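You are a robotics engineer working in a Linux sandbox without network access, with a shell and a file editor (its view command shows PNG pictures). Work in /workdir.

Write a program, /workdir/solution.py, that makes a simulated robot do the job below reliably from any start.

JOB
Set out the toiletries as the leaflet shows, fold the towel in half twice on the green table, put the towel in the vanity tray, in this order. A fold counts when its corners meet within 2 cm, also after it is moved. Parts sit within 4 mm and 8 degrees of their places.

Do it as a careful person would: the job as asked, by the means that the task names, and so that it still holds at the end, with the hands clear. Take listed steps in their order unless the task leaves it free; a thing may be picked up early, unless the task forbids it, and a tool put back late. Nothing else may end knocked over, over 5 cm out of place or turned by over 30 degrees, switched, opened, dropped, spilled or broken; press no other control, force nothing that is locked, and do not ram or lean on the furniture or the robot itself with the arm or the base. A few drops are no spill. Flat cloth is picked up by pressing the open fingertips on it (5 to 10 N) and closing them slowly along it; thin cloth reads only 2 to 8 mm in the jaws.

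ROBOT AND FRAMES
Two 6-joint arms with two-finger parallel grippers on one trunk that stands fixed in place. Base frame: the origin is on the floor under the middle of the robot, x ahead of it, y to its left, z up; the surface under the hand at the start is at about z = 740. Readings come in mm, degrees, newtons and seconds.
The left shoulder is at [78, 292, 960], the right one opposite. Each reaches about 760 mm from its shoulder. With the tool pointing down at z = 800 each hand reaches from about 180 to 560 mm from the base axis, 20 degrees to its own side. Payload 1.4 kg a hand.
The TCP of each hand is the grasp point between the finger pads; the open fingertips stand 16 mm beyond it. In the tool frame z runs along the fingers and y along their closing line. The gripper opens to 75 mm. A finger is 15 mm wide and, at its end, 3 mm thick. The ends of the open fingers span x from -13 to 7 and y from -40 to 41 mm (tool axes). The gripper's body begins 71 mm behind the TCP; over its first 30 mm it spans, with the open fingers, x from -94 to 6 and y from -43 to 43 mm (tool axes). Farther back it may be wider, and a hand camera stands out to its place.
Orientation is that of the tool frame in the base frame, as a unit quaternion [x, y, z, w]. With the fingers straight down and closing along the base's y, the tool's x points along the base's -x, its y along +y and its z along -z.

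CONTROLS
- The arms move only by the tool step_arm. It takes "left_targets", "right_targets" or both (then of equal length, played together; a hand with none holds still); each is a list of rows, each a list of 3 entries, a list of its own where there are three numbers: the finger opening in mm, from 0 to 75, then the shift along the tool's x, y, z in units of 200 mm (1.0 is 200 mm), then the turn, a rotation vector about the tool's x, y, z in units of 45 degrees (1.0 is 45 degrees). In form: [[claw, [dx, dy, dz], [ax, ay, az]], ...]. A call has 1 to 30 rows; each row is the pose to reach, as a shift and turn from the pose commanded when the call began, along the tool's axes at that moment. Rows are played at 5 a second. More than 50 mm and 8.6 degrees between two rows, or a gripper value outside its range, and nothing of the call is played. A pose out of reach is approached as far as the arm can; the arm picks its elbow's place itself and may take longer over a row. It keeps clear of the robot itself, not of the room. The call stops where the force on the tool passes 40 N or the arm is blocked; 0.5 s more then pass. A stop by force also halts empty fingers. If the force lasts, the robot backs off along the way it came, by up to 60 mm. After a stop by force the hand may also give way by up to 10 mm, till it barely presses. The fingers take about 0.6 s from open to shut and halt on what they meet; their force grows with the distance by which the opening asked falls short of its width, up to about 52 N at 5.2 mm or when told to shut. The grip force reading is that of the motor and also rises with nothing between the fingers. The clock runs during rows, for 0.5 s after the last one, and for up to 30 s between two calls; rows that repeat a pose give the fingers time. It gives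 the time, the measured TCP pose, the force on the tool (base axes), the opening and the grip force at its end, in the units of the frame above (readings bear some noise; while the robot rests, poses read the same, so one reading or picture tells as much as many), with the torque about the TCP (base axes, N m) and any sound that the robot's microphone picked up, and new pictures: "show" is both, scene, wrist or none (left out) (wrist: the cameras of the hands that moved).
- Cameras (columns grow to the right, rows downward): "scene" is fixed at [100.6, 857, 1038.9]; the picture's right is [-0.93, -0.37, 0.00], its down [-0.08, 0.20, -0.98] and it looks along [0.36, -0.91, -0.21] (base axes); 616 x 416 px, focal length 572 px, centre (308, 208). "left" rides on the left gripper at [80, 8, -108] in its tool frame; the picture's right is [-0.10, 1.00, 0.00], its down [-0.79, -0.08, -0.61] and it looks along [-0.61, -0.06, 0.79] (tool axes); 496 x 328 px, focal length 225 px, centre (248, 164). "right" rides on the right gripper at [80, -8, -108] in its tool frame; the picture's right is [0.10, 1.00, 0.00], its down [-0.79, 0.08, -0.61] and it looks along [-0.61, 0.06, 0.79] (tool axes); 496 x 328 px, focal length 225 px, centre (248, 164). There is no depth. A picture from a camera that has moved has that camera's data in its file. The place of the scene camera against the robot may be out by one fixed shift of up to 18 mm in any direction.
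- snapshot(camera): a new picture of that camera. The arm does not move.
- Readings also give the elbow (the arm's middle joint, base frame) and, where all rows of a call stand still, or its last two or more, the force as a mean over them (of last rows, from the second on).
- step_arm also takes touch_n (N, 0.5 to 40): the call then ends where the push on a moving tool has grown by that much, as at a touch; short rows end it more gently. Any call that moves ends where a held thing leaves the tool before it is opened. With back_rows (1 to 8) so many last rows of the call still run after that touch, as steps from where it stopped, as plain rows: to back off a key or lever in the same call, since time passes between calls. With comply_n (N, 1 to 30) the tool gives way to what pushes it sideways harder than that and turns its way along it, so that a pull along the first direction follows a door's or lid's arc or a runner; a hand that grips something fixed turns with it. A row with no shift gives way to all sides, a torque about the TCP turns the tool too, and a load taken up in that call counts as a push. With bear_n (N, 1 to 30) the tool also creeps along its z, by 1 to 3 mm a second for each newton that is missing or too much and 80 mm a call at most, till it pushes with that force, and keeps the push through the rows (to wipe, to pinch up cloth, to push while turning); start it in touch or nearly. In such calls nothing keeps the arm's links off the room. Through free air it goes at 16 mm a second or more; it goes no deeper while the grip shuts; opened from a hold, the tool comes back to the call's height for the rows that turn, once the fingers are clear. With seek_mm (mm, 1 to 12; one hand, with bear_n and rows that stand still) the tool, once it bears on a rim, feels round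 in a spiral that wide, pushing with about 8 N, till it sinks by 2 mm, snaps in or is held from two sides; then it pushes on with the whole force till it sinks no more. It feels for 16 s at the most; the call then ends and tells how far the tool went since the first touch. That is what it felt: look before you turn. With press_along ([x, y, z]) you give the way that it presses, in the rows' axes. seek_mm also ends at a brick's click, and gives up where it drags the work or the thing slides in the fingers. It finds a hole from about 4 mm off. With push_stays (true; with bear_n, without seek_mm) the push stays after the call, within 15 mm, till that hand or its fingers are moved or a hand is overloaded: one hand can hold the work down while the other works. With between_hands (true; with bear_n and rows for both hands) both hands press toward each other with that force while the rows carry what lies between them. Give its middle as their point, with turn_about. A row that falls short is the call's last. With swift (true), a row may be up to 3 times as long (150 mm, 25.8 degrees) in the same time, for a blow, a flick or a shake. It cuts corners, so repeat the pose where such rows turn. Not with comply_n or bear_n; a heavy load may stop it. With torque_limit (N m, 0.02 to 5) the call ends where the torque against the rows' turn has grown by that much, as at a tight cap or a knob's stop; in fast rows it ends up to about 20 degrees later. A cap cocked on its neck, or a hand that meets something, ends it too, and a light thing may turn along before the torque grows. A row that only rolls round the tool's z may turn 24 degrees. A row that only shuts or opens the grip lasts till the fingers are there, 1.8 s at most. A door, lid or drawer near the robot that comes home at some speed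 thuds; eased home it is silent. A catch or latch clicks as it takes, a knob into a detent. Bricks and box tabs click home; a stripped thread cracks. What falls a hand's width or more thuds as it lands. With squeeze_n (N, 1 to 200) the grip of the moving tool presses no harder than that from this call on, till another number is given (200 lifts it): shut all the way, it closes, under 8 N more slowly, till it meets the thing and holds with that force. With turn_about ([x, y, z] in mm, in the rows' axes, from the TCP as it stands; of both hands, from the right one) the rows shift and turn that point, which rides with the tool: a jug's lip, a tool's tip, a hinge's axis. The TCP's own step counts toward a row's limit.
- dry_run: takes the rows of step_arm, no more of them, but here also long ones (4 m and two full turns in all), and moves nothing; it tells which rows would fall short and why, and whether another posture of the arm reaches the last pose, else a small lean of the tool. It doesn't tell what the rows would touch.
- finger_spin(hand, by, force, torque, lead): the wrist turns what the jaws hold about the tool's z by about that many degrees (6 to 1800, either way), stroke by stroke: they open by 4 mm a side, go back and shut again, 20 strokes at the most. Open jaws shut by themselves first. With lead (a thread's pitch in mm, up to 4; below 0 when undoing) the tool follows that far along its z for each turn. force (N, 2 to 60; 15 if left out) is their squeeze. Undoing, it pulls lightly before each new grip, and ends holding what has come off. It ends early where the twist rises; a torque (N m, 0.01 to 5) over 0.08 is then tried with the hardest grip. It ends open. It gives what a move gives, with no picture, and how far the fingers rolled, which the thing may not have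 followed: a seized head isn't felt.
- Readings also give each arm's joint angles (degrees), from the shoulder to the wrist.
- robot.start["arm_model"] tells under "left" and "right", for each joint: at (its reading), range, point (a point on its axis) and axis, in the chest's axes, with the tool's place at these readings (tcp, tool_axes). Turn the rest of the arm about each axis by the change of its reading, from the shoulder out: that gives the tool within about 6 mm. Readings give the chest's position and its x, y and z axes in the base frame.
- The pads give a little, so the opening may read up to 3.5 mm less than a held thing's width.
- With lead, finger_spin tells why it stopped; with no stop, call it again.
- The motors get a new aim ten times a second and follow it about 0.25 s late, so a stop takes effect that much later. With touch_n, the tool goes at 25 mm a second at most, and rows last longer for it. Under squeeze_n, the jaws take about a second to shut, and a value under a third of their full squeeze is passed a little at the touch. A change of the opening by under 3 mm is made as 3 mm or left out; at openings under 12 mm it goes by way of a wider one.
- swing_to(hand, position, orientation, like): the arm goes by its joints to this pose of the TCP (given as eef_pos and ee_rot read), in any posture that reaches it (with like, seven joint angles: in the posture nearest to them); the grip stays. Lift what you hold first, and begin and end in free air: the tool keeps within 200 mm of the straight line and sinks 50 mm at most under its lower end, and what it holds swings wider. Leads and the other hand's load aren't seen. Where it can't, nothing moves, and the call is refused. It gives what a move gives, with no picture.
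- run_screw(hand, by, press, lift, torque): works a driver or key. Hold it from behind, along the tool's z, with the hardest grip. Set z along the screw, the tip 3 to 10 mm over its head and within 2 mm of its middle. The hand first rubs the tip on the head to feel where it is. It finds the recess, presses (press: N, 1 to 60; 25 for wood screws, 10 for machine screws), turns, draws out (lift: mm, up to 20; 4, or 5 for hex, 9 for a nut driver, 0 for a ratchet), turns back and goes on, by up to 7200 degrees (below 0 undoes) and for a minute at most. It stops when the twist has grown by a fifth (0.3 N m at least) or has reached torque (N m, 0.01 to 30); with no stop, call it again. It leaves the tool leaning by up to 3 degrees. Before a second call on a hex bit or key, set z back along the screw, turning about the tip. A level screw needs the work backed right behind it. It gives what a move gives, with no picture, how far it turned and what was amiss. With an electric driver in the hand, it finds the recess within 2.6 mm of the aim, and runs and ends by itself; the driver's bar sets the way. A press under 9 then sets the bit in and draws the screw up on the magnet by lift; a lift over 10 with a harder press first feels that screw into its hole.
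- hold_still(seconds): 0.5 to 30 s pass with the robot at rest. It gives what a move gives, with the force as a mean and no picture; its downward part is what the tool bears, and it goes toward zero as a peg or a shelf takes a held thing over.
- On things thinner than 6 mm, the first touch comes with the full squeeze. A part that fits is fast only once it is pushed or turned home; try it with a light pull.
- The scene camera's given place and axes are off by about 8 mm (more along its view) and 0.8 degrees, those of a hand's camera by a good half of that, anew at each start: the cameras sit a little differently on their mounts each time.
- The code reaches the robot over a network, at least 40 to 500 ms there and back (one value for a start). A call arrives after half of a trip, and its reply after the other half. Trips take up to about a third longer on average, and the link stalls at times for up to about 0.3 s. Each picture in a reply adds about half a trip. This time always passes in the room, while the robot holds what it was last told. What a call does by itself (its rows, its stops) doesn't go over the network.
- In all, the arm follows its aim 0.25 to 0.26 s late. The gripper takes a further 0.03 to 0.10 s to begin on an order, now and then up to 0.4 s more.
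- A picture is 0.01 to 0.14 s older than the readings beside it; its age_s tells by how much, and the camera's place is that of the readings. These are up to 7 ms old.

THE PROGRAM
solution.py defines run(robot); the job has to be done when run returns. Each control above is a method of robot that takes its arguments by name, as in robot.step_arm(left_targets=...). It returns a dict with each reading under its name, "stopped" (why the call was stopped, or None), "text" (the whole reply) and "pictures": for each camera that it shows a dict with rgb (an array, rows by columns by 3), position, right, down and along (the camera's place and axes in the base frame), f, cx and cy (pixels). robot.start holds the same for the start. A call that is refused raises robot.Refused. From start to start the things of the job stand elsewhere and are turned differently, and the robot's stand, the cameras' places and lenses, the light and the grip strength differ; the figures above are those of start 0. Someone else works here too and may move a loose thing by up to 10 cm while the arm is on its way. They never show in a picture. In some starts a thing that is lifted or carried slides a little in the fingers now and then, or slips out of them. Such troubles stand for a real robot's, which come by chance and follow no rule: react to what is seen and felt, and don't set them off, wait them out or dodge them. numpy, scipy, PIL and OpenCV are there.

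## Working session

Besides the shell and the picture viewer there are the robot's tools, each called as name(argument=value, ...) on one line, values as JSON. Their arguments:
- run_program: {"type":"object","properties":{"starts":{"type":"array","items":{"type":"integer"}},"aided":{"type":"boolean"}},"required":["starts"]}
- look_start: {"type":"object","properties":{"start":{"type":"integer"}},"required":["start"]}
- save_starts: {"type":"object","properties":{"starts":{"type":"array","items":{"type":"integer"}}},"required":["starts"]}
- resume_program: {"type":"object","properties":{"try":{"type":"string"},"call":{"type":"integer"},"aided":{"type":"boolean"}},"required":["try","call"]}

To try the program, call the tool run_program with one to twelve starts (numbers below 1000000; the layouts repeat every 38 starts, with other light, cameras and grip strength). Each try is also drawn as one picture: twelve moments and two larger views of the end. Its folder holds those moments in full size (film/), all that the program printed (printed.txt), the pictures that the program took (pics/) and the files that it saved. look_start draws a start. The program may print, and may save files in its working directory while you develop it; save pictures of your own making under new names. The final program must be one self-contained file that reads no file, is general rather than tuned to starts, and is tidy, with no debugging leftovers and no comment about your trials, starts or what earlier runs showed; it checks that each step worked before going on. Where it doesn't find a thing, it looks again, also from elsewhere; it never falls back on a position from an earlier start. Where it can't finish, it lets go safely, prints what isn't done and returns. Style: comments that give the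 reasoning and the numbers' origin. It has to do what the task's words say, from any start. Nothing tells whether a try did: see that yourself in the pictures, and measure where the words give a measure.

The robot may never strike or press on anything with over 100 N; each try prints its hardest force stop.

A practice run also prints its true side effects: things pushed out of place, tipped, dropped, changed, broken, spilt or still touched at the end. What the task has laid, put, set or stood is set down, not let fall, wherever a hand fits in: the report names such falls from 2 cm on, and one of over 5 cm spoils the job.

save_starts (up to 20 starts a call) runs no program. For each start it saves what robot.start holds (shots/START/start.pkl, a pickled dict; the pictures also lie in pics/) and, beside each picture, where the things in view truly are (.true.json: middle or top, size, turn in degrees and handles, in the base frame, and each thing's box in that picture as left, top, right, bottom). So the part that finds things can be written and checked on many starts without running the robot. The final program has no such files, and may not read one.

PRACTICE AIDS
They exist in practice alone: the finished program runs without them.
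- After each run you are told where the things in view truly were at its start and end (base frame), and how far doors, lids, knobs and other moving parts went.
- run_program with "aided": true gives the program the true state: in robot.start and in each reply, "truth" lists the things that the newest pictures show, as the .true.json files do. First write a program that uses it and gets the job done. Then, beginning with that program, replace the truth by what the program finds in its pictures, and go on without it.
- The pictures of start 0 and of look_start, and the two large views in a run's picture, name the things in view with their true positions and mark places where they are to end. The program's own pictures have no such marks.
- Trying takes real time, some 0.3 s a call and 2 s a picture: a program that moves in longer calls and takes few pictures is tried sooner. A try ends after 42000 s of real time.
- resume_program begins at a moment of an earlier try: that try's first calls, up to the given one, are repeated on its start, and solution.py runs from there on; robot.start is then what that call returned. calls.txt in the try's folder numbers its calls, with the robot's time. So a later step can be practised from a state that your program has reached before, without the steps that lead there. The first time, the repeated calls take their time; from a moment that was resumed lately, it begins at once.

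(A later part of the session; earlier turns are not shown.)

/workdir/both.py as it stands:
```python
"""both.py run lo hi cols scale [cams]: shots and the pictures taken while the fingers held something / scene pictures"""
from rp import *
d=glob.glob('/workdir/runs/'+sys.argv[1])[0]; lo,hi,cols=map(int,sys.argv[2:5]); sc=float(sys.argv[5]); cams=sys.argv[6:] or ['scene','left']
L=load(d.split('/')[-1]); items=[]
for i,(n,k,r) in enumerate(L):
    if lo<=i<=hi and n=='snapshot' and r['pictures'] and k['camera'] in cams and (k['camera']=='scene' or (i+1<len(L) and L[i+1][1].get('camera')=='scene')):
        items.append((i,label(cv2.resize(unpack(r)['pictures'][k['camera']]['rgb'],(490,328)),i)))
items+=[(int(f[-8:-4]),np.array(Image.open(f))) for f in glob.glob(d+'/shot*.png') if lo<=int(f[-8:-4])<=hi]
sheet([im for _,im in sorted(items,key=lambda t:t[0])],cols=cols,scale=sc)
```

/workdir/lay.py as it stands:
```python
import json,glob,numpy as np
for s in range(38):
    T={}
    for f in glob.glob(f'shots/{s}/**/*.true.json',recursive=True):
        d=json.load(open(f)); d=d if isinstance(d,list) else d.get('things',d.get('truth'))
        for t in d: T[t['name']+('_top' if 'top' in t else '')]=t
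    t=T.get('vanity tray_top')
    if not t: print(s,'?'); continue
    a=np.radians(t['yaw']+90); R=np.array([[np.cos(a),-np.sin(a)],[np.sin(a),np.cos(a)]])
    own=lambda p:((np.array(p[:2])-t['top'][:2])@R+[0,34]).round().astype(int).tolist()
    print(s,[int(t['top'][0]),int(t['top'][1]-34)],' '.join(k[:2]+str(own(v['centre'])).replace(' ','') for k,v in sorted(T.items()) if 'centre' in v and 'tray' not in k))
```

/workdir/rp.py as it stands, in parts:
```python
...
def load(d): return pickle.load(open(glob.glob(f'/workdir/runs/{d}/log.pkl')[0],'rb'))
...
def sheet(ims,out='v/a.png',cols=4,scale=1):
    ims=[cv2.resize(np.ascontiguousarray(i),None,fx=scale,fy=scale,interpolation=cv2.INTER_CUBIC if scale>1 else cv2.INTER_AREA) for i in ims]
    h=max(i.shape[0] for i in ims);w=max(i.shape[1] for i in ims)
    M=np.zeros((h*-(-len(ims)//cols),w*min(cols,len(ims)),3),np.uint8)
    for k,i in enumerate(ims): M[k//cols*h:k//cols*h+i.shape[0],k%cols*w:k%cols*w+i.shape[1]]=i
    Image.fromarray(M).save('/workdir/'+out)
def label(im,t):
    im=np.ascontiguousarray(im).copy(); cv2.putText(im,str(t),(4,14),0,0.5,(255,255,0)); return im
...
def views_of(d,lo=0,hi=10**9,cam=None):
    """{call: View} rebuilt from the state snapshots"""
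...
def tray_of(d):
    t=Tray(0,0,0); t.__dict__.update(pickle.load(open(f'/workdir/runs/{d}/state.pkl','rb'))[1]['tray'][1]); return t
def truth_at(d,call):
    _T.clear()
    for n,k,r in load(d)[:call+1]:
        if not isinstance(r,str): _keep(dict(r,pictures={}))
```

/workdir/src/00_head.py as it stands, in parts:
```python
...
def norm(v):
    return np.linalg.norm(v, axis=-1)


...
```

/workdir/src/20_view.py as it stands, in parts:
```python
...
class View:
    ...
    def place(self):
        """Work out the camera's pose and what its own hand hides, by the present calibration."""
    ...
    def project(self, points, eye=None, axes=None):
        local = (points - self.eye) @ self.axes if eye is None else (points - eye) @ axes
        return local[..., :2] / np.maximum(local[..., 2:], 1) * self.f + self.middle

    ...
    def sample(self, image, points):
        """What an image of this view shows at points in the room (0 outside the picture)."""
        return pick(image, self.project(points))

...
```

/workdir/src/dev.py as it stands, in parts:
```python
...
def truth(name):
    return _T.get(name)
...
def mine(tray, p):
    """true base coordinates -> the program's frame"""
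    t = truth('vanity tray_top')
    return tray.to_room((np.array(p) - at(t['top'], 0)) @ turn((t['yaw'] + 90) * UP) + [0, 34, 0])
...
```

```bash
cd /workdir && for d in runs/016_*; do echo == $d; grep -E "\] (held|h 170|back|h 100|sides)" $d/notes.txt | cut -c1-220; done | head -120; python3 both.py '016_start20' 140 999 4 1
```

```text
== runs/016_start1
[106] sides [274.1 392.1 268.  391.2]
[111] held [[612. 648. 748.] [646. 253. 744.] [372. 247. 743.] [383. 642. 743.]] 0.95 760.00 gap 4.40 tips [501.9 623.3 743.9]
[113] h 170 1 [[508. 578. 743.] [646. 253. 744.] [372. 247. 743.] [486. 557. 743.]] 0.74 862.00 gap 4.00 tips [498.7 533.4 846.1]
[115] h 170 3 [[480. 471. 798.] [646. 253. 744.] [372. 247. 743.] [500. 453. 797.]] 0.55 930.00 gap 4.00 tips [495.5 443.1 916.8]
[117] h 170 5 [[490. 406. 760.] [646. 253. 744.] [372. 247. 743.] [512. 382. 755.]] 0.41 862.00 gap 4.00 tips [500.1 353.  845.5]
[120] h 170 7 [[494. 363. 795.] [650. 253. 744.] [373. 239. 743.] [509. 357. 775.]] 0.41 795.00 gap 4.00 tips [501.3 265.7 760.4]
[122] back [[476. 580. 742.] [642. 273. 744.] [367. 273. 743.] [487. 562. 742.]] 0.74 770.00 gap 4.00 tips [503.3 642.8 753.8]
[124] h 100 1 [[474. 553. 748.] [642. 274. 744.] [366. 273. 743.] [485. 537. 743.]] 0.66 822.00 gap 4.00 tips [497.2 532.5 805.1]
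[126] h 100 3 [[479. 498. 745.] [642. 274. 744.] [366. 273. 743.] [482. 464. 770.]] 0.55 864.00 gap 4.00 tips [500.  444.7 846.8]
[128] h 100 5 [[483. 446. 761.] [642. 274. 744.] [366. 273. 743.] [482. 403. 756.]] 0.46 823.00 gap 4.00 tips [498.6 354.5 805.3]
[131] h 100 7 [[485. 378. 767.] [645. 252. 744.] [367. 244. 743.] [481. 340. 761.]] 0.42 778.00 gap 4.00 tips [502.1 269.7 759.2]
== runs/016_start20
[131] sides [271.4 391.9 272.3 391.8]
[136] held [[562. 419. 750.] [590.  27. 747.] [323.  12. 743.] [302. 404. 743.]] 0.96 757.00 gap 4.00 tips [434.4 389.  739.9]
[138] h 170 1 [[470. 359. 783.] [590.  27. 747.] [323.  12. 743.] [405. 317. 753.]] 0.76 862.00 gap 4.00 tips [435.9 301.4 846. ]
[140] h 170 3 [[436. 263. 870.] [590.  27. 747.] [323.  12. 743.] [450. 214. 833.]] 0.58 936.00 gap 4.00 tips [439.5 209.5 920.2]
[142] h 170 5 [[467. 186. 798.] [590.  27. 747.] [323.  12. 743.] [453. 146. 766.]] 0.49 865.00 gap 4.00 tips [444.1 117.5 849.8]
[145] h 170 7 [[545.  96. 773.] [591.  27. 747.] [321.  11. 743.] [453. 120. 753.]] 0.47 776.00 gap 4.00 tips [443.4  26.3 756.3]
[147] back [[465. 380. 743.] [588.  49. 747.] [317.  36. 743.] [415. 397. 742.]] 0.83 769.00 gap 4.00 tips [433.3 413.1 749.1]
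[149] h 100 1 [[456. 350. 744.] [588.  49. 747.] [317.  36. 743.] [414. 386. 746.]] 0.76 823.00 gap 4.00 tips [436.3 301.5 807.7]
[151] h 100 3 [[469. 252. 783.] [588.  49. 747.] [317.  36. 743.] [454. 237. 765.]] 0.58 867.00 gap 4.00 tips [437.5 209.3 851.1]
[153] h 100 5 [[482. 175. 755.] [588.  49. 747.] [317.  36. 743.] [463. 183. 754.]] 0.51 827.00 gap 4.00 tips [443.8 116.7 811.2]
[156] h 100 7 [[553.  89. 784.] [590.  42. 747.] [314.  26. 743.] [462. 121. 753.]] 0.46 784.00 gap 4.00 tips [444.3  26.2 756.5]
== runs/016_start23
[180] sides [274.4 395.4 275.4 395.3]
[185] held [[523. 510. 749.] [603. 121. 746.] [329.  80. 743.] [290. 476. 743.]] 0.96 759.00 gap 3.80 tips [407.6 475.1 740.8]
[187] h 170 1 [[428. 429. 744.] [603. 121. 746.] [329.  80. 743.] [406. 417. 743.]] 0.76 863.00 gap 3.80 tips [420.  385.7 846.3]
[189] h 170 3 [[423. 333. 805.] [603. 121. 746.] [329.  80. 743.] [429. 313. 799.]] 0.55 936.00 gap 3.80 tips [432.6 298.2 919.4]
[191] h 170 5 [[429. 255. 763.] [603. 121. 746.] [329.  80. 743.] [448. 233. 756.]] 0.44 869.00 gap 3.80 tips [444.  209.1 851.9]
[194] h 170 7 [[461. 227. 776.] [604. 121. 746.] [331.  78. 743.] [442. 215. 785.]] 0.43 785.00 gap 3.80 tips [459.8 121.6 758.1]
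[196] back [[410. 409. 743.] [601. 142. 746.] [327. 100. 743.] [404. 411. 743.]] 0.77 769.00 gap 3.80 tips [408.2 493.8 750.7]
[198] h 100 1 [[407. 401. 743.] [601. 142. 746.] [327. 100. 743.] [397. 406. 743.]] 0.71 822.00 gap 3.80 tips [419.  386.4 805.4]
[200] h 100 3 [[421. 347. 744.] [601. 142. 746.] [327. 100. 743.] [412. 331. 778.]] 0.57 867.00 gap 3.80 tips [433.3 298.6 849.9]
[202] h 100 5 [[433. 288. 760.] [601. 142. 746.] [327. 100. 743.] [417. 256. 770.]] 0.47 830.00 gap 3.80 tips [447.8 209.  812.4]
[205] h 100 7 [[456. 233. 765.] [609. 119. 746.] [335.  76. 743.] [444. 191. 786.]] 0.43 786.00 gap 3.80 tips [462.3 122.7 758.3]
== runs/016_start31
[134] sides [275.2 395.5 278.2 395.3]
[139] held [[587. 454. 743.] [628.  57. 743.] [349.  44. 743.] [354. 442. 743.]] 0.96 759.00 gap 4.80 tips [472.1 427.8 740.6]
[141] h 170 1 [[489. 384. 743.] [628.  57. 743.] [349.  44. 743.] [465. 373. 743.]] 0.76 861.00 gap 4.60 tips [476.3 338.3 845.1]
[143] h 170 3 [[451. 282. 807.] [628.  57. 743.] [349.  44. 743.] [465. 263. 798.]] 0.55 935.00 gap 4.60 tips [477.8 249.3 917.8]
[145] h 170 5 [[440. 206. 761.] [628.  57. 743.] [349.  44. 743.] [455. 201. 758.]] 0.47 866.00 gap 4.60 tips [480.9 158.1 849.4]
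[148] h 170 7 [[464. 169. 774.] [628.  48. 743.] [350.  35. 743.] [457. 171. 768.]] 0.45 783.00 gap 4.60 tips [485.5  69.  758.6]
[150] back [[455. 379. 742.] [627.  76. 743.] [349.  64. 743.] [451. 367. 742.]] 0.77 766.00 gap 4.60 tips [472.6 447.6 749.4]
[152] h 100 1 [[451. 356. 746.] [627.  76. 743.] [349.  64. 743.] [455. 349. 743.]] 0.70 821.00 gap 4.60 tips [474.3 337.6 804.8]
[154] h 100 3 [[454. 301. 752.] [627.  76. 743.] [349.  64. 743.] [461. 265. 779.]] 0.56 865.00 gap 4.60 tips [478.5 248.9 849.4]
[156] h 100 5 [[454. 235. 761.] [627.  76. 743.] [349.  64. 743.] [460. 196. 760.]] 0.47 826.00 gap 4.60 tips [481.7 158.9 809.7]
[159] h 100 7 [[474. 172. 777.] [630.  51. 743.] [352.  34. 743.] [463. 127. 774.]] 0.43 783.00 gap 4.60 tips [487.   68.2 760. ]
== runs/016_start34
[123] sides [241.4 363.4 278.1 393.9]
[128] held [[274. 742. 743.] [547. 505. 744.] [355. 313. 743.] [ 82. 591. 743.]] 0.94 761.00 gap 5.50 tips [186.8 674.1 745. ]
[130] h 170 1 [[265. 665. 771.] [547. 505. 744.] [355. 312. 743.] [209. 605. 749.]] 0.77 858.00 gap 5.30 tips [248.2 613.5 846.4]
[132] h 170 3 [[322. 584. 849.] [547. 505. 744.] [355. 312. 743.] [319. 566. 832.]] 0.57 933.00 gap 5.30 tips [313.4 548.8 920.7]
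[134] h 170 5 [[433. 558. 787.] [547. 505. 744.] [355. 312. 743.] [366. 540. 783.]] 0.50 865.00 gap 5.30 tips [380.6 484.  851.6]
[137] h 170 7 [[455. 536. 754.] [549. 507. 744.] [354. 311. 743.] [400. 503. 756.]] 0.47 774.00 gap 5.30 tips [445.3 419.2 755.7]
[139] back [[224. 685. 743.] [532. 518. 744.] [337. 326. 743.] [170. 664. 741.]] 0.83 769.00 gap 5.30 tips [171.1 690.4 752.2]
[141] h 100 1 [[246. 661. 745.] [532. 518. 744.] [337. 326. 743.] [187. 649. 743.]] 0.76 817.00 gap 5.10 tips [248.4 611.3 804.8]
[143] h 100 3 [[329. 608. 776.] [532. 518. 744.] [337. 326. 743.] [302. 590. 766.]] 0.59 864.00 gap 5.10 tips [314.6 549.1 850.9]
[145] h 100 5 [[379. 563. 753.] [532. 518. 744.] [337. 326. 743.] [353. 548. 754.]] 0.52 826.00 gap 5.10 tips [381.3 485.6 812.2]
[148] h 100 7 [[476. 542. 759.] [538. 514. 744.] [340. 319. 743.] [401. 498. 754.]] 0.47 777.00 gap 5.10 tips [445.7 418.9 756.8]
== runs/016_start39
[157] sides [270.2 385.  265.1 389.1]
[162] held [[625. 479. 747.] [648.  85. 747.] [382.  90. 743.] [395. 483. 750.]] 0.95 758.00 gap 3.90 tips [509.4 461.3 740.3]
[164] h 170 1 [[529. 419. 743.] [647.  85. 747.] [382.  90. 743.] [497. 412. 745.]] 0.76 858.00 gap 3.90 tips [512.6 372.  844.6]
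[166] h 170 3 [[508. 323. 806.] [647.  85. 747.] [382.  90. 743.] [506. 298. 798.]] 0.54 934.00 gap 3.90 tips [512.1 282.8 919.9]
[168] h 170 5 [[539. 241. 760.] [647.  85. 747.] [382.  90. 743.] [535. 222. 754.]] 0.44 866.00 gap 3.90 tips [513.6 192.  850.7]
[171] h 170 7 [[564. 204. 764.] [654.  83. 746.] [382.  85. 743.] [539. 209. 757.]] 0.43 778.00 gap 3.90 tips [518.4 104.3 762.2]
[173] back [[528. 413. 743.] [655. 105. 747.] [383. 102. 743.] [520. 398. 745.]] 0.78 768.00 gap 3.90 tips [514.  479.3 751.1]
[175] h 100 1 [[525. 410. 743.] [655. 105. 747.] [383. 102. 743.] [521. 396. 743.]] 0.72 818.00 gap 3.80 tips [510.4 371.7 803.6]
[177] h 100 3 [[552. 327. 755.] [655. 105. 747.] [383. 102. 743.] [540. 330. 762.]] 0.57 867.00 gap 3.80 tips [513.7 282.3 852.4]
[179] h 100 5 [[550. 273. 760.] [655. 105. 747.] [383. 102. 743.] [540. 263. 765.]] 0.49 826.00 gap 3.80 tips [512.2 192.6 810.8]
[182] h 100 7 [[574. 190. 754.] [659.  95. 745.] [385.  84. 743.] [539. 201. 762.]] 0.42 779.00 gap 3.80 tips [518.9 100.6 759.3]
== runs/016_start44
[170] sides [273.4 384.1 268.2 395.6]
[175] held [[622. 512. 747.] [654. 121. 746.] [389.  99. 743.] [356. 493. 743.]] 0.97 758.00 gap 4.30 tips [485.  483.2 741.7]
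[177] h 170 1 [[540. 460. 778.] [654. 121. 746.] [389.  99. 743.] [468. 406. 752.]] 0.78 861.00 gap 4.30 tips [491.4 396.8 845.8]
[179] h 170 3 [[502. 363. 865.] [654. 121. 746.] [389.  99. 743.] [522. 312. 832.]] 0.58 935.00 gap 4.30 tips [500.4 305.  918. ]
[181] h 170 5 [[564. 285. 792.] [654. 121. 746.] [389.  99. 743.] [541. 240. 773.]] 0.50 868.00 gap 4.30 tips [507.5 213.  852.2]
[184] h 170 7 [[579. 222. 763.] [656. 121. 745.] [388.  98. 743.] [547. 206. 754.]] 0.47 778.00 gap 4.30 tips [514.5 122.5 757.6]
[186] back [[518. 470. 743.] [653. 148. 746.] [386. 124. 743.] [494. 457. 743.]] 0.84 766.00 gap 4.30 tips [482.9 507.5 750.1]
[188] h 100 1 [[512. 457. 744.] [653. 148. 746.] [386. 124. 743.] [494. 441. 743.]] 0.76 818.00 gap 4.30 tips [487.  395.2 802.5]
[190] h 100 3 [[529. 350. 771.] [653. 148. 746.] [386. 124. 743.] [510. 344. 764.]] 0.60 862.00 gap 4.30 tips [498.1 304.8 846.8]
[192] h 100 5 [[542. 285. 754.] [653. 148. 746.] [386. 124. 743.] [518. 283. 754.]] 0.51 828.00 gap 4.30 tips [509.9 212.3 811.9]
[195] h 100 7 [[610. 210. 764.] [657. 142. 746.] [384. 116. 743.] [522. 218. 754.]] 0.46 776.00 gap 4.30 tips [514.4 121.9 758. ]
== runs/016_start58
[134] sides [275.8 384.9 268.4 390.5]
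[139] held [[590. 350. 747.] [574. -44. 743.] [310. -28. 743.] [335. 366. 743.]] 0.96 757.00 gap 3.90 tips [457.4 338.6 740.2]
[141] h 170 1 [[503. 315. 755.] [574. -44. 743.] [310. -29. 743.] [433. 256. 751.]] 0.76 861.00 gap 3.80 tips [454.5 251.2 846. ]
[143] h 170 3 [[472. 239. 836.] [574. -44. 743.] [309. -29. 743.] [463. 166. 830.]] 0.57 935.00 gap 3.80 tips [448.8 162.5 920.3]
[145] h 170 5 [[521. 131. 776.] [574. -44. 743.] [309. -29. 743.] [472. 105. 766.]] 0.49 866.00 gap 3.80 tips [450.   67.5 851.7]
[148] h 170 7 [[523. -47. 750.] [580. -44. 743.] [307. -30. 743.] [473.  62. 772.]] 0.46 780.00 gap 3.80 tips [442.4 -22.9 757.9]
[150] back [[510. 294. 743.] [578. -16. 743.] [309.  -2. 743.] [460. 326. 742.]] 0.79 769.00 gap 3.80 tips [457.  362.8 750.4]
[152] h 100 1 [[493. 293. 743.] [578. -17. 743.] [309.  -2. 743.] [461. 314. 743.]] 0.73 821.00 gap 3.80 tips [454.9 253.6 805.6]
[154] h 100 3 [[486. 220. 775.] [578. -17. 743.] [309.  -2. 743.] [473. 225. 773.]] 0.60 865.00 gap 3.80 tips [449.4 162.2 849.4]
[156] h 100 5 [[485. 151. 762.] [578. -17. 743.] [309.  -2. 743.] [469. 150. 766.]] 0.51 826.00 gap 3.80 tips [445.8  68.8 811.2]
[159] h 100 7 [[473.  67. 762.] [580. -27. 743.] [306. -17. 743.] [466.  74. 756.]] 0.46 779.00 gap 3.80 tips [445.5 -25.3 758.6]
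== runs/016_start6
[135] sides [273.6 396.9 272.6 397.1]
[140] held [[584. 493. 747.] [690. 113. 743.] [429.  43. 743.] [329. 426. 743.]] 0.97 757.00 gap 4.00 tips [463.5 439.7 741.7]
[142] h 170 1 [[511. 422. 781.] [690. 113. 743.] [429.  43. 743.] [447. 361. 750.]] 0.78 860.00 gap 4.00 tips [482.5 356.1 844.4]
[144] h 170 3 [[489. 319. 875.] [690. 113. 743.] [429.  43. 743.] [508. 270. 828.]] 0.59 939.00 gap 4.00 tips [503.1 266.8 920.3]
[146] h 170 5 [[539. 247. 800.] [690. 113. 743.] [429.  43. 743.] [538. 202. 766.]] 0.49 868.00 gap 4.00 tips [525.8 177.2 851.5]
[149] h 170 7 [[609. 184. 761.] [692. 113. 743.] [429.  42. 743.] [548. 175. 753.]] 0.47 778.00 gap 4.00 tips [551.9  86.9 758. ]
[151] back [[494. 430. 743.] [686. 133. 743.] [420.  65. 743.] [450. 441. 742.]] 0.83 770.00 gap 4.00 tips [458.  462.3 750.5]
[153] h 100 1 [[491. 403. 746.] [686. 133. 743.] [420.  65. 743.] [456. 425. 743.]] 0.76 820.00 gap 4.00 tips [483.5 357.2 805.4]
[155] h 100 3 [[527. 321. 782.] [686. 133. 743.] [420.  65. 743.] [507. 305. 762.]] 0.61 865.00 gap 4.00 tips [504.4 267.3 850.3]
[157] h 100 5 [[558. 248. 755.] [686. 133. 743.] [420.  65. 743.] [527. 249. 753.]] 0.53 826.00 gap 4.00 tips [526.5 177.7 809.6]
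[160] h 100 7 [[624. 184. 765.] [689. 127. 743.] [421.  61. 743.] [539. 188. 754.]] 0.47 775.00 gap 4.00 tips [548.7  88.5 755.9]
== runs/016_start61
[237] sides [274.3 390.9 268.8 392.8]
[242] held [[622. 430. 743.] [559.  39. 743.] [295.  98. 743.] [393. 482. 743.]] 0.96 759.00 gap 4.70 tips [502.9 439.8 740.6]
[244] h 170 1 [[508. 389. 743.] [559.  39. 743.] [295.  98. 743.] [477. 390. 743.]] 0.76 860.00 gap 4.70 tips [483.6 351.3 844.5]
[246] h 170 3 [[451. 300. 806.] [559.  39. 743.] [295.  98. 743.] [453. 280. 797.]] 0.54 934.00 gap 4.70 tips [463.9 264.7 918.8]
[248] h 170 5 [[427. 230. 764.] [559.  39. 743.] [295.  98. 743.] [433. 223. 759.]] 0.46 866.00 gap 4.70 tips [448.  176.4 849.4]
[251] h 170 7 [[433. 192. 772.] [562.  34. 743.] [295.  87. 743.] [427. 196. 766.]] 0.45 780.00 gap 4.70 tips [432.4  91.7 757.7]
[253] back [[479. 389. 743.] [568.  55. 743.] [300. 109. 743.] [476. 381. 743.]] 0.78 768.00 gap 4.70 tips [507.1 456.2 750.6]
[255] h 100 1 [[470. 355. 769.] [568.  55. 743.] [300. 109. 743.] [468. 351. 766.]] 0.70 819.00 gap 4.70 tips [483.  351.4 803.3]
[257] h 100 3 [[451. 267. 802.] [568.  55. 743.] [300. 109. 743.] [449. 262. 800.]] 0.57 864.00 gap 4.70 tips [464.  263.8 848.3]
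[259] h 100 5 [[453. 199. 781.] [568.  55. 743.] [300. 109. 743.] [448. 197. 778.]] 0.49 827.00 gap 4.70 tips [448.4 176.1 810.5]
[262] h 100 7 [[443. 128. 766.] [569.  35. 743.] [300.  78. 743.] [436. 126. 757.]] 0.46 780.00 gap 4.70 tips [433.1  87.8 758.8]
```

View /workdir/v/a.png

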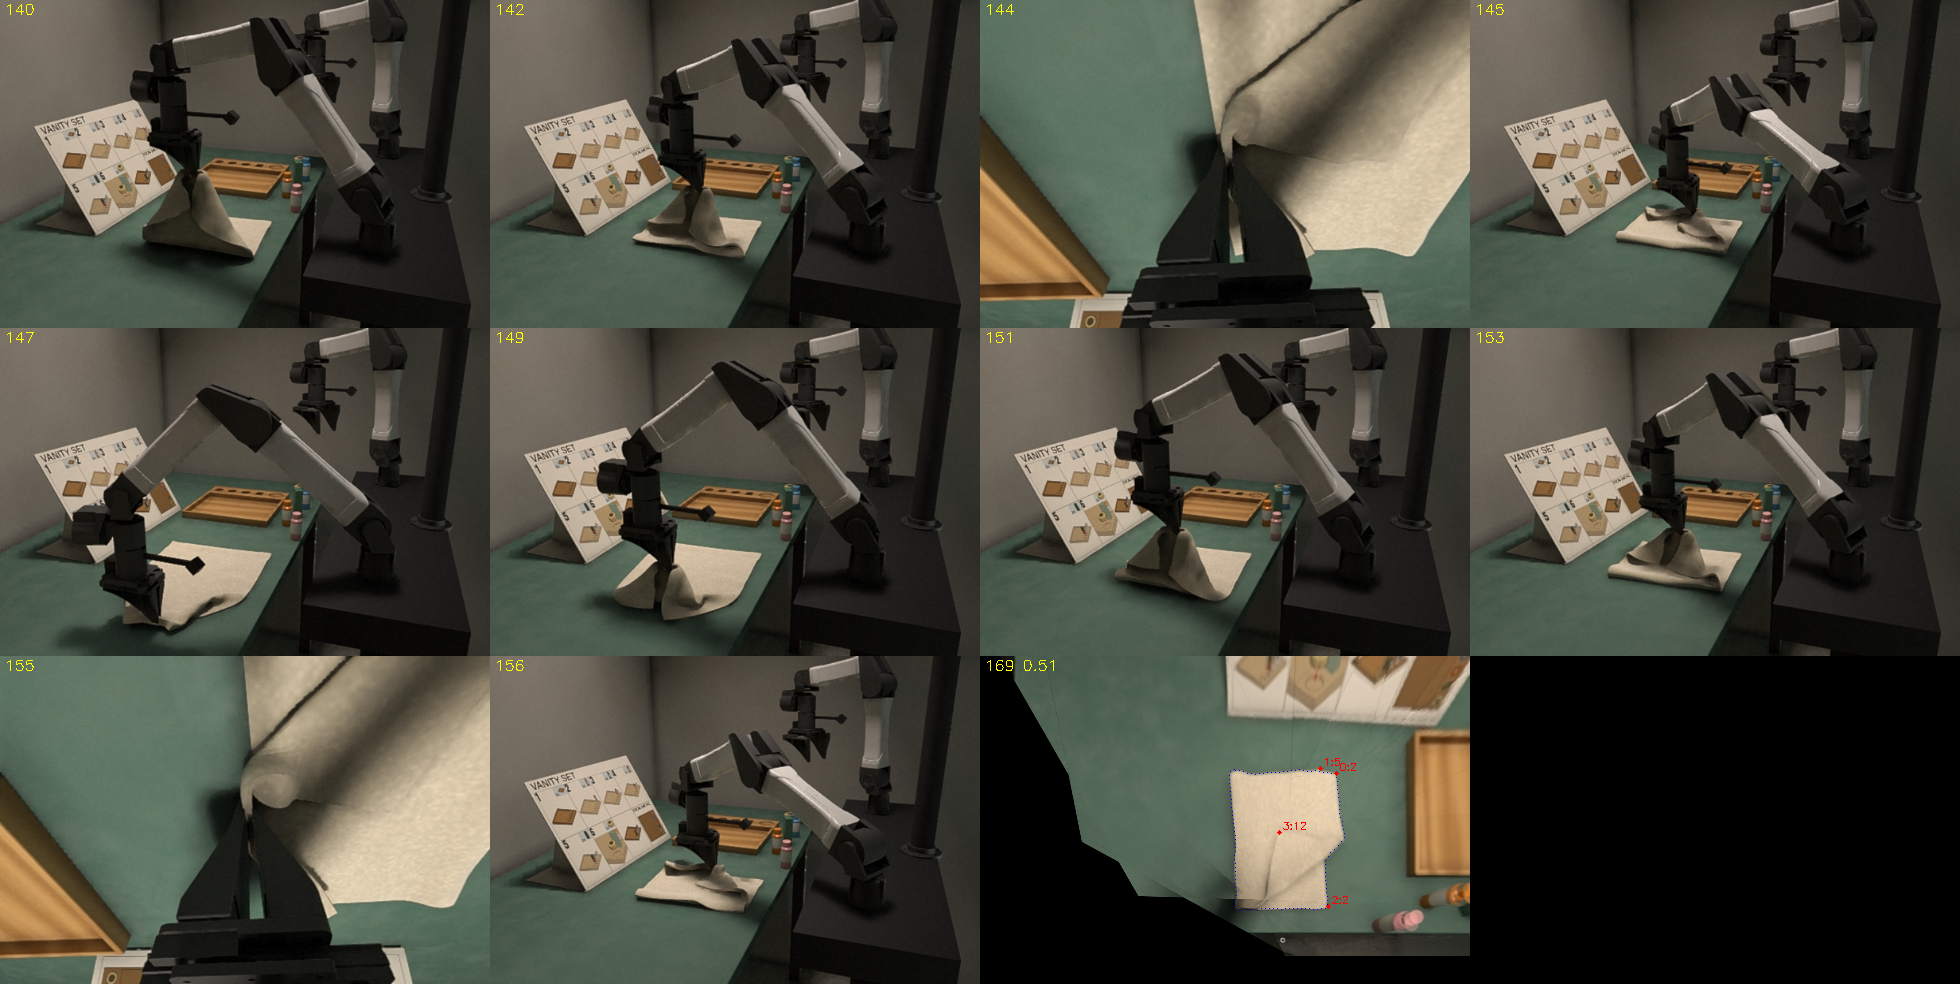

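```bash
cd /workdir && ls runs | head -80; ls v; python3 lay.py | cut -c1-200; python3 - <<'E'
from rp import *
truth_at('016_start20',999)
for k,v in _T.items() if '_T' in globals() else []: print(k,v)
import rp
for k,v in rp._T.items(): print(k,v)
E
```

```text
002_start1
005_start0
006_start0
007_start0
007_start6
007_start8
008_start0
008_start19
008_start26
009_start13
010_start0
010_start13
011_start0
012_start0
013_start1
013_start20
013_start22
013_start31
013_start34
013_start6
014_start20
015_start1
015_start20
015_start31
015_start34
015_start6
016_start1
016_start20
016_start23
016_start31
016_start34
016_start39
016_start44
016_start58
016_start6
016_start61
016_start69
016_start72
a.png
0 [520, -125] ba[-199,-46] de[-47,-233] lo[-149,310] mo[-53,279] to[-37,390] wr[-202,128]
1 [620, -125] ba[-171,-153] de[-220,-21] lo[-190,194] mo[-177,50] to[-84,497] wr[-76,-279]
2 [420, -175] ba[-29,232] de[-184,-32] le[275,148] lo[-91,-212] mo[-115,292] to[-111,417] wr[-206,-99]
3 [570, -175] ba[-46,264] de[-187,-30] lo[-167,294] mo[-128,-174] to[-33,489] wr[-198,-211]
4 [570, -225] ba[-207,77] de[-195,260] lo[-142,208] mo[-194,5] to[-13,402] wr[-120,-224]
5 [570, -175] ba[-177,93] de[-185,39] lo[-197,159] mo[-146,303] to[-52,377] wr[-91,-206]
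6 [570, -175] ba[-181,18] de[-209,-136] lo[-151,229] mo[-175,123] to[-4,484] wr[-89,-227]
7 [570, -175] ba[-201,-58] de[-185,-196] lo[-118,310] mo[-206,27] to[-37,492] wr[-127,219]
8 [470, -75] ba[-189,118] de[-177,215] lo[-115,238] mo[-16,-196] to[-69,402] wr[-203,6]
9 [420, -225] ba[-162,326] de[-184,43] le[286,50] lo[-181,116] mo[-41,292] to[-22,388] wr[-77,-290]
10 [570, -225] ba[-199,21] de[-36,-235] lo[-150,298] mo[-117,-265] to[-80,467] wr[-200,-148]
11 [520, -225] ba[-162,181] de[-185,-98] lo[-190,30] mo[-225,187] to[-60,403] wr[-135,-207]
12 [470, -275] ba[-172,-103] de[-90,-183] lo[-180,305] mo[17,294] to[-55,473] wr[-102,-265]
13 [470, -125] ba[-198,-35] de[-184,-218] lo[-200,240] mo[-186,45] to[20,414] wr[-210,-110]
14 [520, -225] ba[-208,-40] de[-185,70] lo[-115,294] mo[-181,-146] to[-24,457] wr[-67,206]
15 [570, -175] ba[-110,-218] de[-223,-157] lo[-5,289] mo[-198,96] to[20,458] wr[-189,-36]
16 [470, -175] ba[-203,38] de[-204,-165] lo[-135,280] mo[-79,303] to[-25,500] wr[-79,-180]
17 [420, -75] ba[-134,273] de[-207,-3] lo[-77,219] mo[-60,-194] to[-111,472] wr[-206,-193]
18 [520, -225] ba[-115,-186] de[-160,-290] lo[-90,238] mo[-176,108] to[4,414] wr[-186,-59]
19 [573, 199] ba[-86,208] de[-216,16] lo[-230,282] mo[-205,78] to[22,424] wr[-209,-122]
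20 [520, -275] ba[-187,100] de[-201,15] lo[-175,223] mo[-210,-62] to[-73,471] wr[-154,-251]
21 [570, -175] ba[-116,193] de[-61,-211] lo[-174,-5] mo[-153,297] to[-46,395] wr[-202,-101]
22 [570, -175] ba[-150,-260] de[-225,182] lo[-192,-2] mo[-118,219] to[-98,468] wr[-198,-154]
23 [470, -175] ba[-182,-104] de[-178,-9] lo[-162,212] mo[-204,-216] to[-97,365] wr[-128,-198]
24 [470, -75] ba[-180,47] de[-201,-7] lo[-96,190] mo[-168,285] to[-45,451] wr[-175,-224]
25 [520, -275] ba[-192,108] de[-176,-78] lo[-106,313] mo[-27,-181] to[-30,430] wr[-172,-223]
26 [470, -275] ba[-43,304] de[-204,-137] lo[-90,232] mo[-102,-183] to[-43,386] wr[-191,-13]
27 [520, -125] ba[-145,339] de[-206,52] lo[-214,174] mo[-127,273] to[-18,406] wr[-195,-175]
28 [470, -175] ba[-226,204] de[-187,-34] lo[-192,133] mo[-17,241] to[-90,412] wr[-101,-195]
29 [570, -175] ba[-185,-28] de[-109,-211] lo[-200,222] mo[-180,-82] to[-33,397] wr[-13,-205]
30 [520, -275] ba[-180,213] de[-169,-219] lo[-169,-54] mo[-180,33] to[-26,360] wr[-227,-41]
31 [570, -175] ba[-140,201] de[-187,16] lo[-53,202] mo[-28,-226] to[-53,513] wr[-214,-118]
32 [570, -175] ba[-192,-6] de[-175,-108] lo[-155,280] mo[-73,281] to[-30,458] wr[-174,-199]
33 [470, -175] ba[-150,313] de[-36,216] le[262,116] lo[-175,172] mo[-186,85] to[-97,485] wr[-111,-233]
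34 [538, 234] ba[-183,23] de[-194,-32] le[302,117] lo[-196,-105] mo[-204,101] to[-25,449] wr[-140,-236]
35 [520, -125] ba[-165,178] de[-88,182] lo[-52,-193] mo[-178,11] to[-72,419] wr[-188,-120]
36 [620, -125] ba[-180,242] de[-146,-230] lo[-55,242] mo[-181,125] to[-60,457] wr[-189,-77]
37 [520, -125] ba[-202,103] de[-206,6] lo[-142,278] mo[-40,204] to[-39,459] wr[-201,-126]
lotion bottle {'name': 'lotion bottle', 'centre': [284.0, -80.0, 779.0], 'size': [30.0, 30.0, 78.0], 'yaw': -57.0, 'tilt': 0, 'foot_top_z': [740.0, 818.0]}
mouthwash bottle {'name': 'mouthwash bottle', 'centre': [310.0, -337.0, 779.0], 'size': [30.0, 30.0, 78.0], 'yaw': -49.0, 'tilt': 0, 'foot_top_z': [740.0, 818.0]}
bath gel bottle {'name': 'bath gel bottle', 'centre': [333.0, -175.0, 779.0], 'size': [30.0, 30.0, 78.0], 'yaw': 53.0, 'tilt': 0, 'foot_top_z': [740.0, 818.0]}
dental kit {'name': 'dental kit', 'centre': [319.0, -260.0, 785.0], 'size': [34.0, 22.0, 90.0], 'yaw': 114.0, 'tilt': 0, 'foot_top_z': [740.0, 830.0]}
wrapped soap {'name': 'wrapped soap', 'centre': [366.0, -526.0, 750.0], 'size': [46.0, 46.0, 20.0], 'yaw': -54.0, 'tilt': 0, 'foot_top_z': [740.0, 760.0]}
towel {'name': 'towel', 'centre': [457.0, 118.0, 747.0], 'corners': [[587.0, 13.0, 743.0], [579.0, 221.0, 754.0], [314.0, 209.0, 743.0], [319.0, 29.0, 743.0]], 'top_z': 772.0, 'own_corners': [[587.0, 13.0, 743.0], [595.0, 46.0, 746.0], [319.0, 29.0, 743.0], [467.0, 127.0, 753.0]], 'lies_open': 0.51}
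green table_top {'name': 'green table', 'top': [630.0, 20.0, 740.0], 'size': [1290.0, 710.0], 'yaw': -90.0}
vanity tray_top {'name': 'vanity tray', 'top': [520.0, -241.0, 746.0], 'size': [200.0, 260.0], 'yaw': -90.0}
vanity tray {'name': 'vanity tray', 'centre': [520.0, -275.0, 752.0], 'size': [284.0, 276.0, 24.0], 'yaw': -90.0, 'tilt': 0, 'foot_top_z': [740.0, 764.0]}
leaflet {'name': 'leaflet', 'centre': [795.0, 14.0, 873.0], 'size': [420.0, 193.0, 265.0], 'yaw': -93.0, 'tilt': 0, 'foot_top_z': [740.0, 1005.0]}
```

```bash
cd /workdir && ls runs/005_start0 runs/005_start0/pics runs/006_start0/pics runs/002_start1/pics | head -120; grep -il leaf exp/*; cat mont.py
```

```text
runs/002_start1/pics:
000_left.json
000_left.png
000_right.json
000_right.png
000_scene.json
000_scene.png

runs/005_start0:
calls.txt
film
film.png
pics
printed.txt
solution.py

runs/005_start0/pics:
000_left.json
000_left.png
000_right.json
000_right.png
000_scene.json
000_scene.png
002_left.json
002_left.png
004_right.json
004_right.png
006_right.json
006_right.png
009_right.json
009_right.png
011_right.json
011_right.png
013_right.json
013_right.png
015_right.json
015_right.png
017_left.json
017_left.png
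018_left.json
018_left.png
018_scene.json
018_scene.png

runs/006_start0/pics:
000_left.json
000_left.png
000_right.json
000_right.png
000_scene.json
000_scene.png
003_right.json
003_right.png
006_right.json
006_right.png
010_right.json
010_right.png
013_right.json
013_right.png
017_right.json
017_right.png
020_left.json
020_left.png
023_left.json
023_left.png
027_left.json
027_left.png
030_left.json
030_left.png
import sys
from PIL import Image, ImageDraw
def mont(files,out,cols=3,scale=1.0):
    ims=[Image.open(f).convert('RGB') for f in files]
    w=int(max(i.width for i in ims)*scale);h=int(max(i.height for i in ims)*scale)
    rows=(len(ims)+cols-1)//cols
    M=Image.new('RGB',(w*cols,h*rows))
    for k,(i,f) in enumerate(zip(ims,files)):
        i=i.resize((int(i.width*scale),int(i.height*scale)),Image.LANCZOS)
        ImageDraw.Draw(i).text((2,2),f[-40:],fill=(255,255,0))
        M.paste(i,((k%cols)*w,(k//cols)*h))
    M.save(out)
if __name__=='__main__':
    mont(sys.argv[4:],sys.argv[1],int(sys.argv[2]),float(sys.argv[3]))
```

```bash
cd /workdir && python3 mont.py v/a.png 2 1.8 runs/005_start0/pics/002_left.png runs/005_start0/pics/017_left.png runs/005_start0/pics/018_left.png runs/005_start0/pics/018_scene.png
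```

```text
(no output)
```

View /workdir/v/a.png

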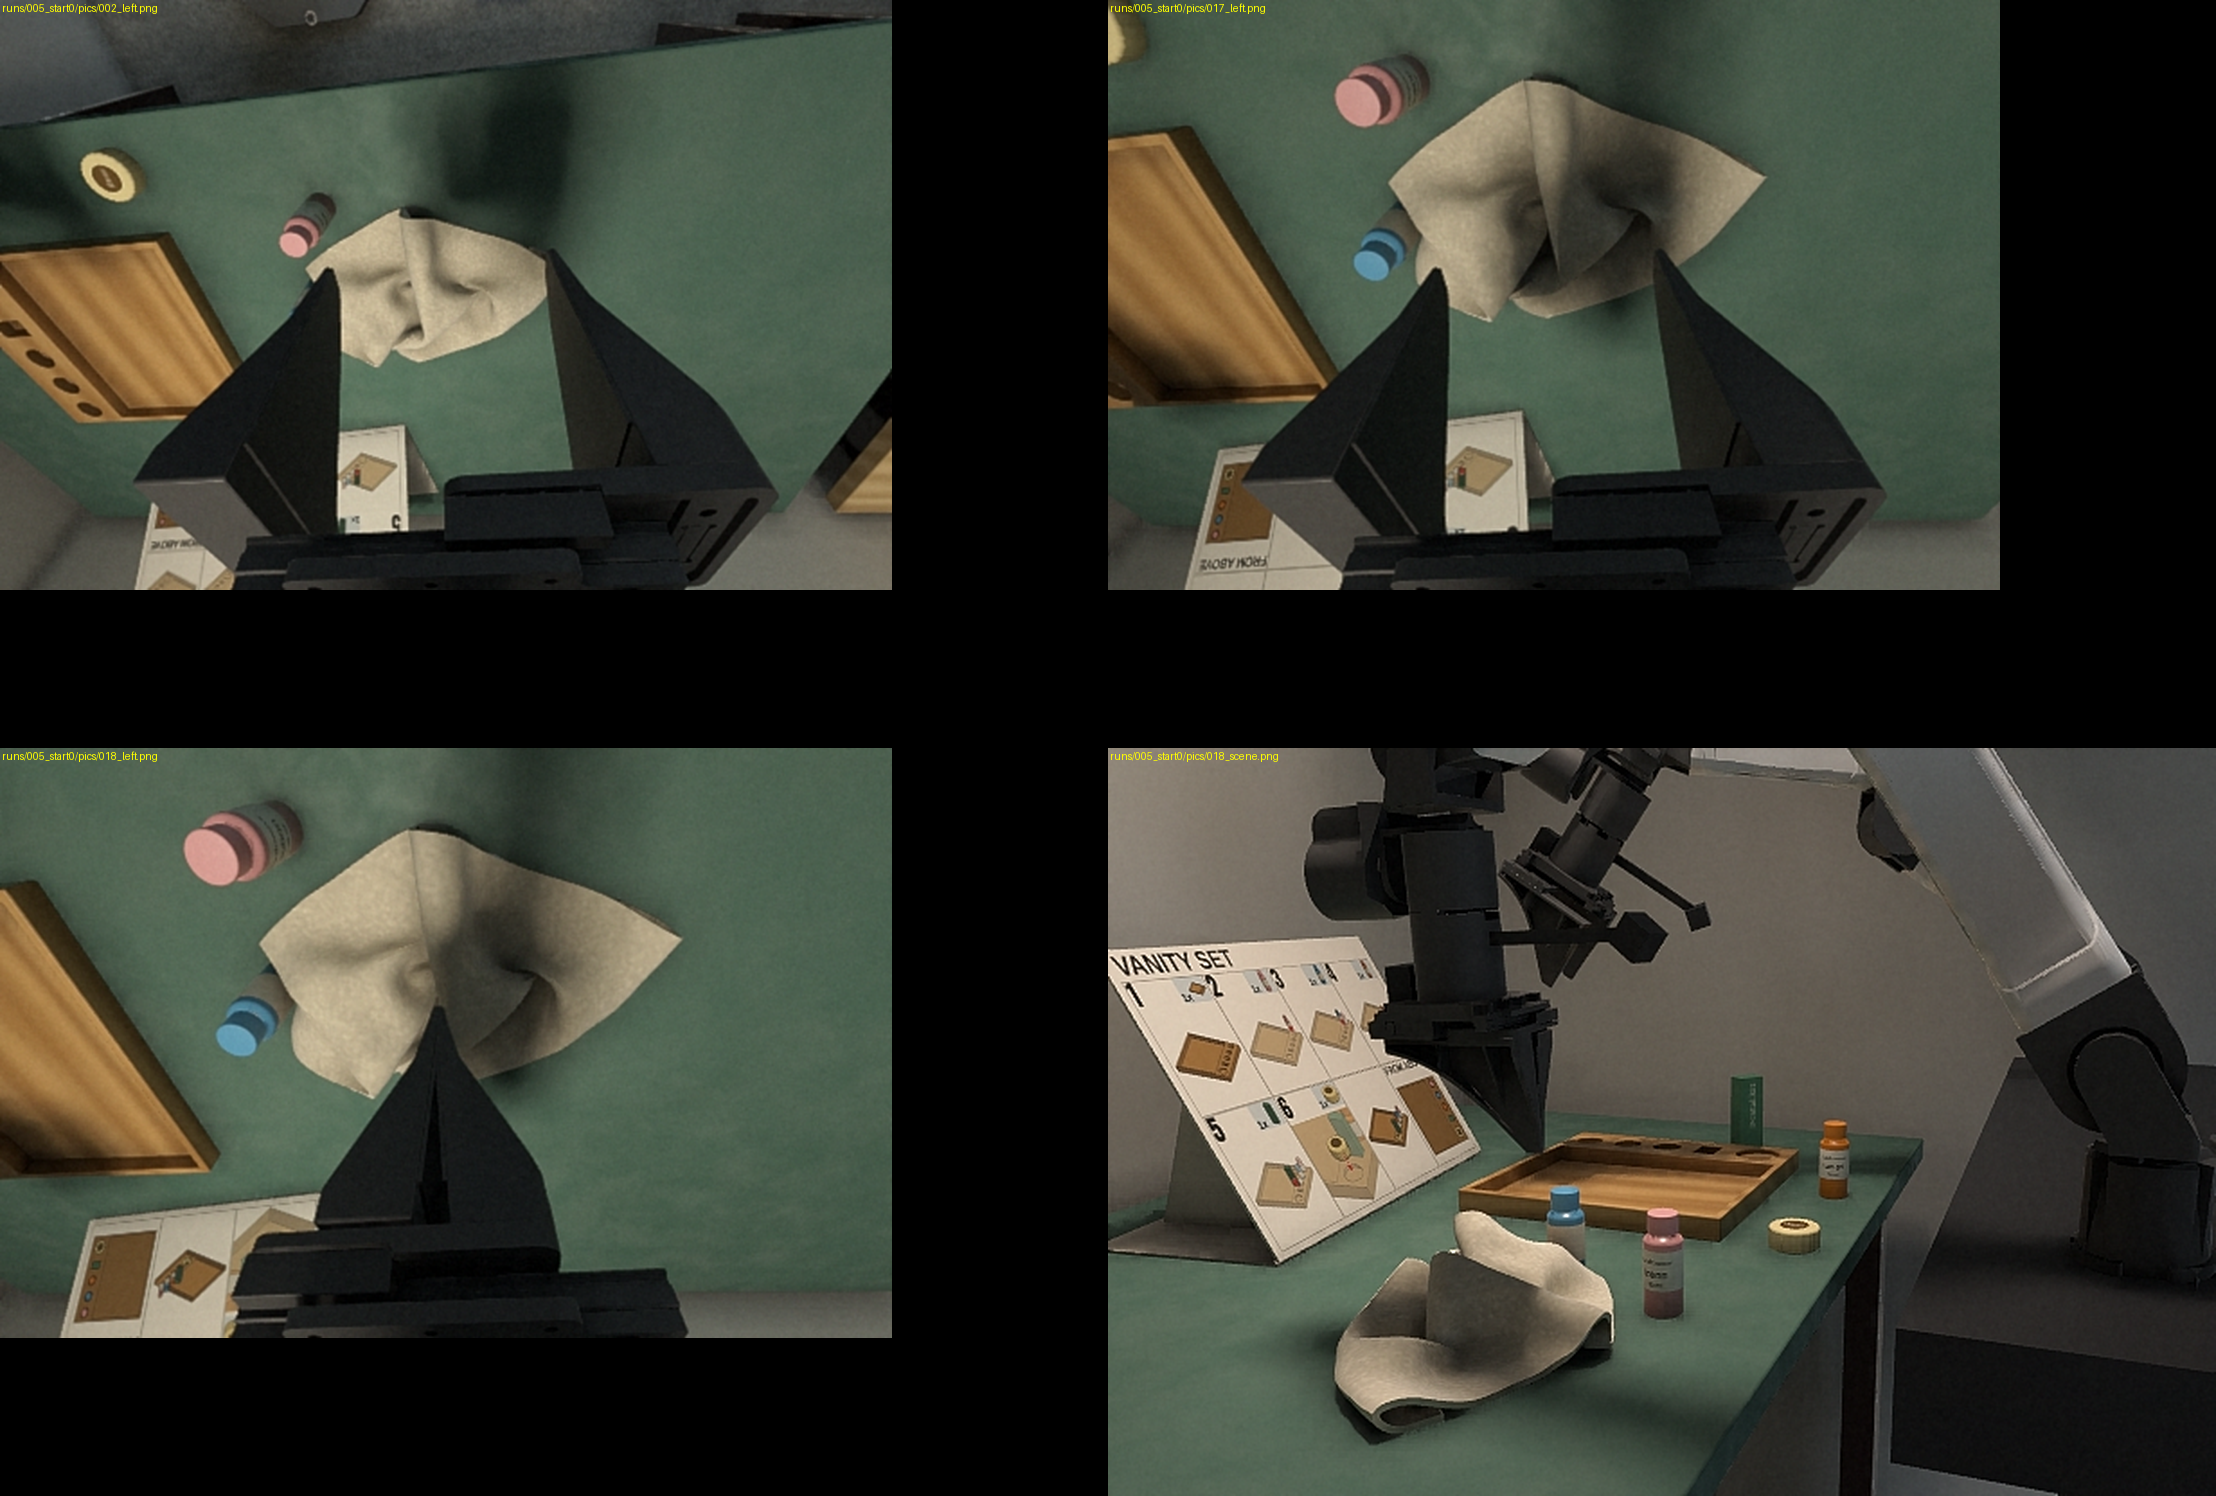

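```bash
cd /workdir && cat > it0.py <<'E'
from rp import *
import rp
names=['lotion bottle','mouthwash bottle','bath gel bottle','dental kit','wrapped soap']
rows={n:[] for n in names}
for d in ['016_start1','016_start6','016_start23','016_start34','016_start39','016_start44','016_start58','016_start69']:
    V=views_of(d,0,48); tray=tray_of(d); truth_at(d,48)
    snaps=pickle.load(open(f'runs/{d}/state.pkl','rb'))[0]
    for v in V.values(): v.arm.errors=snaps[60][v.arm.name=='right']['errors']; v.place()
    for n in names:
        c=mine(tray,truth(n)['centre'])
        ok=[v for v in V.values() if v.sample(v.free,c+np.array([[0,0,-40],[0,0,40],[20,0,0],[-20,0,0]])).min()>.9]
        if not ok: rows[n].append(np.zeros((10,10,3),np.uint8)); continue
        v=min(ok,key=lambda v:norm(v.eye-c)); u=v.project(c).astype(int)
        im=np.pad(v.raw,((32,32),(32,32),(0,0)))[u[1]:u[1]+64,u[0]:u[0]+64]
        rows[n].append(label(cv2.resize(im,None,fx=2.5,fy=2.5,interpolation=cv2.INTER_CUBIC),len(ok)))
sheet(sum(rows.values(),[]),cols=8)
E
python3 it0.py
```

```text
(no output)
```

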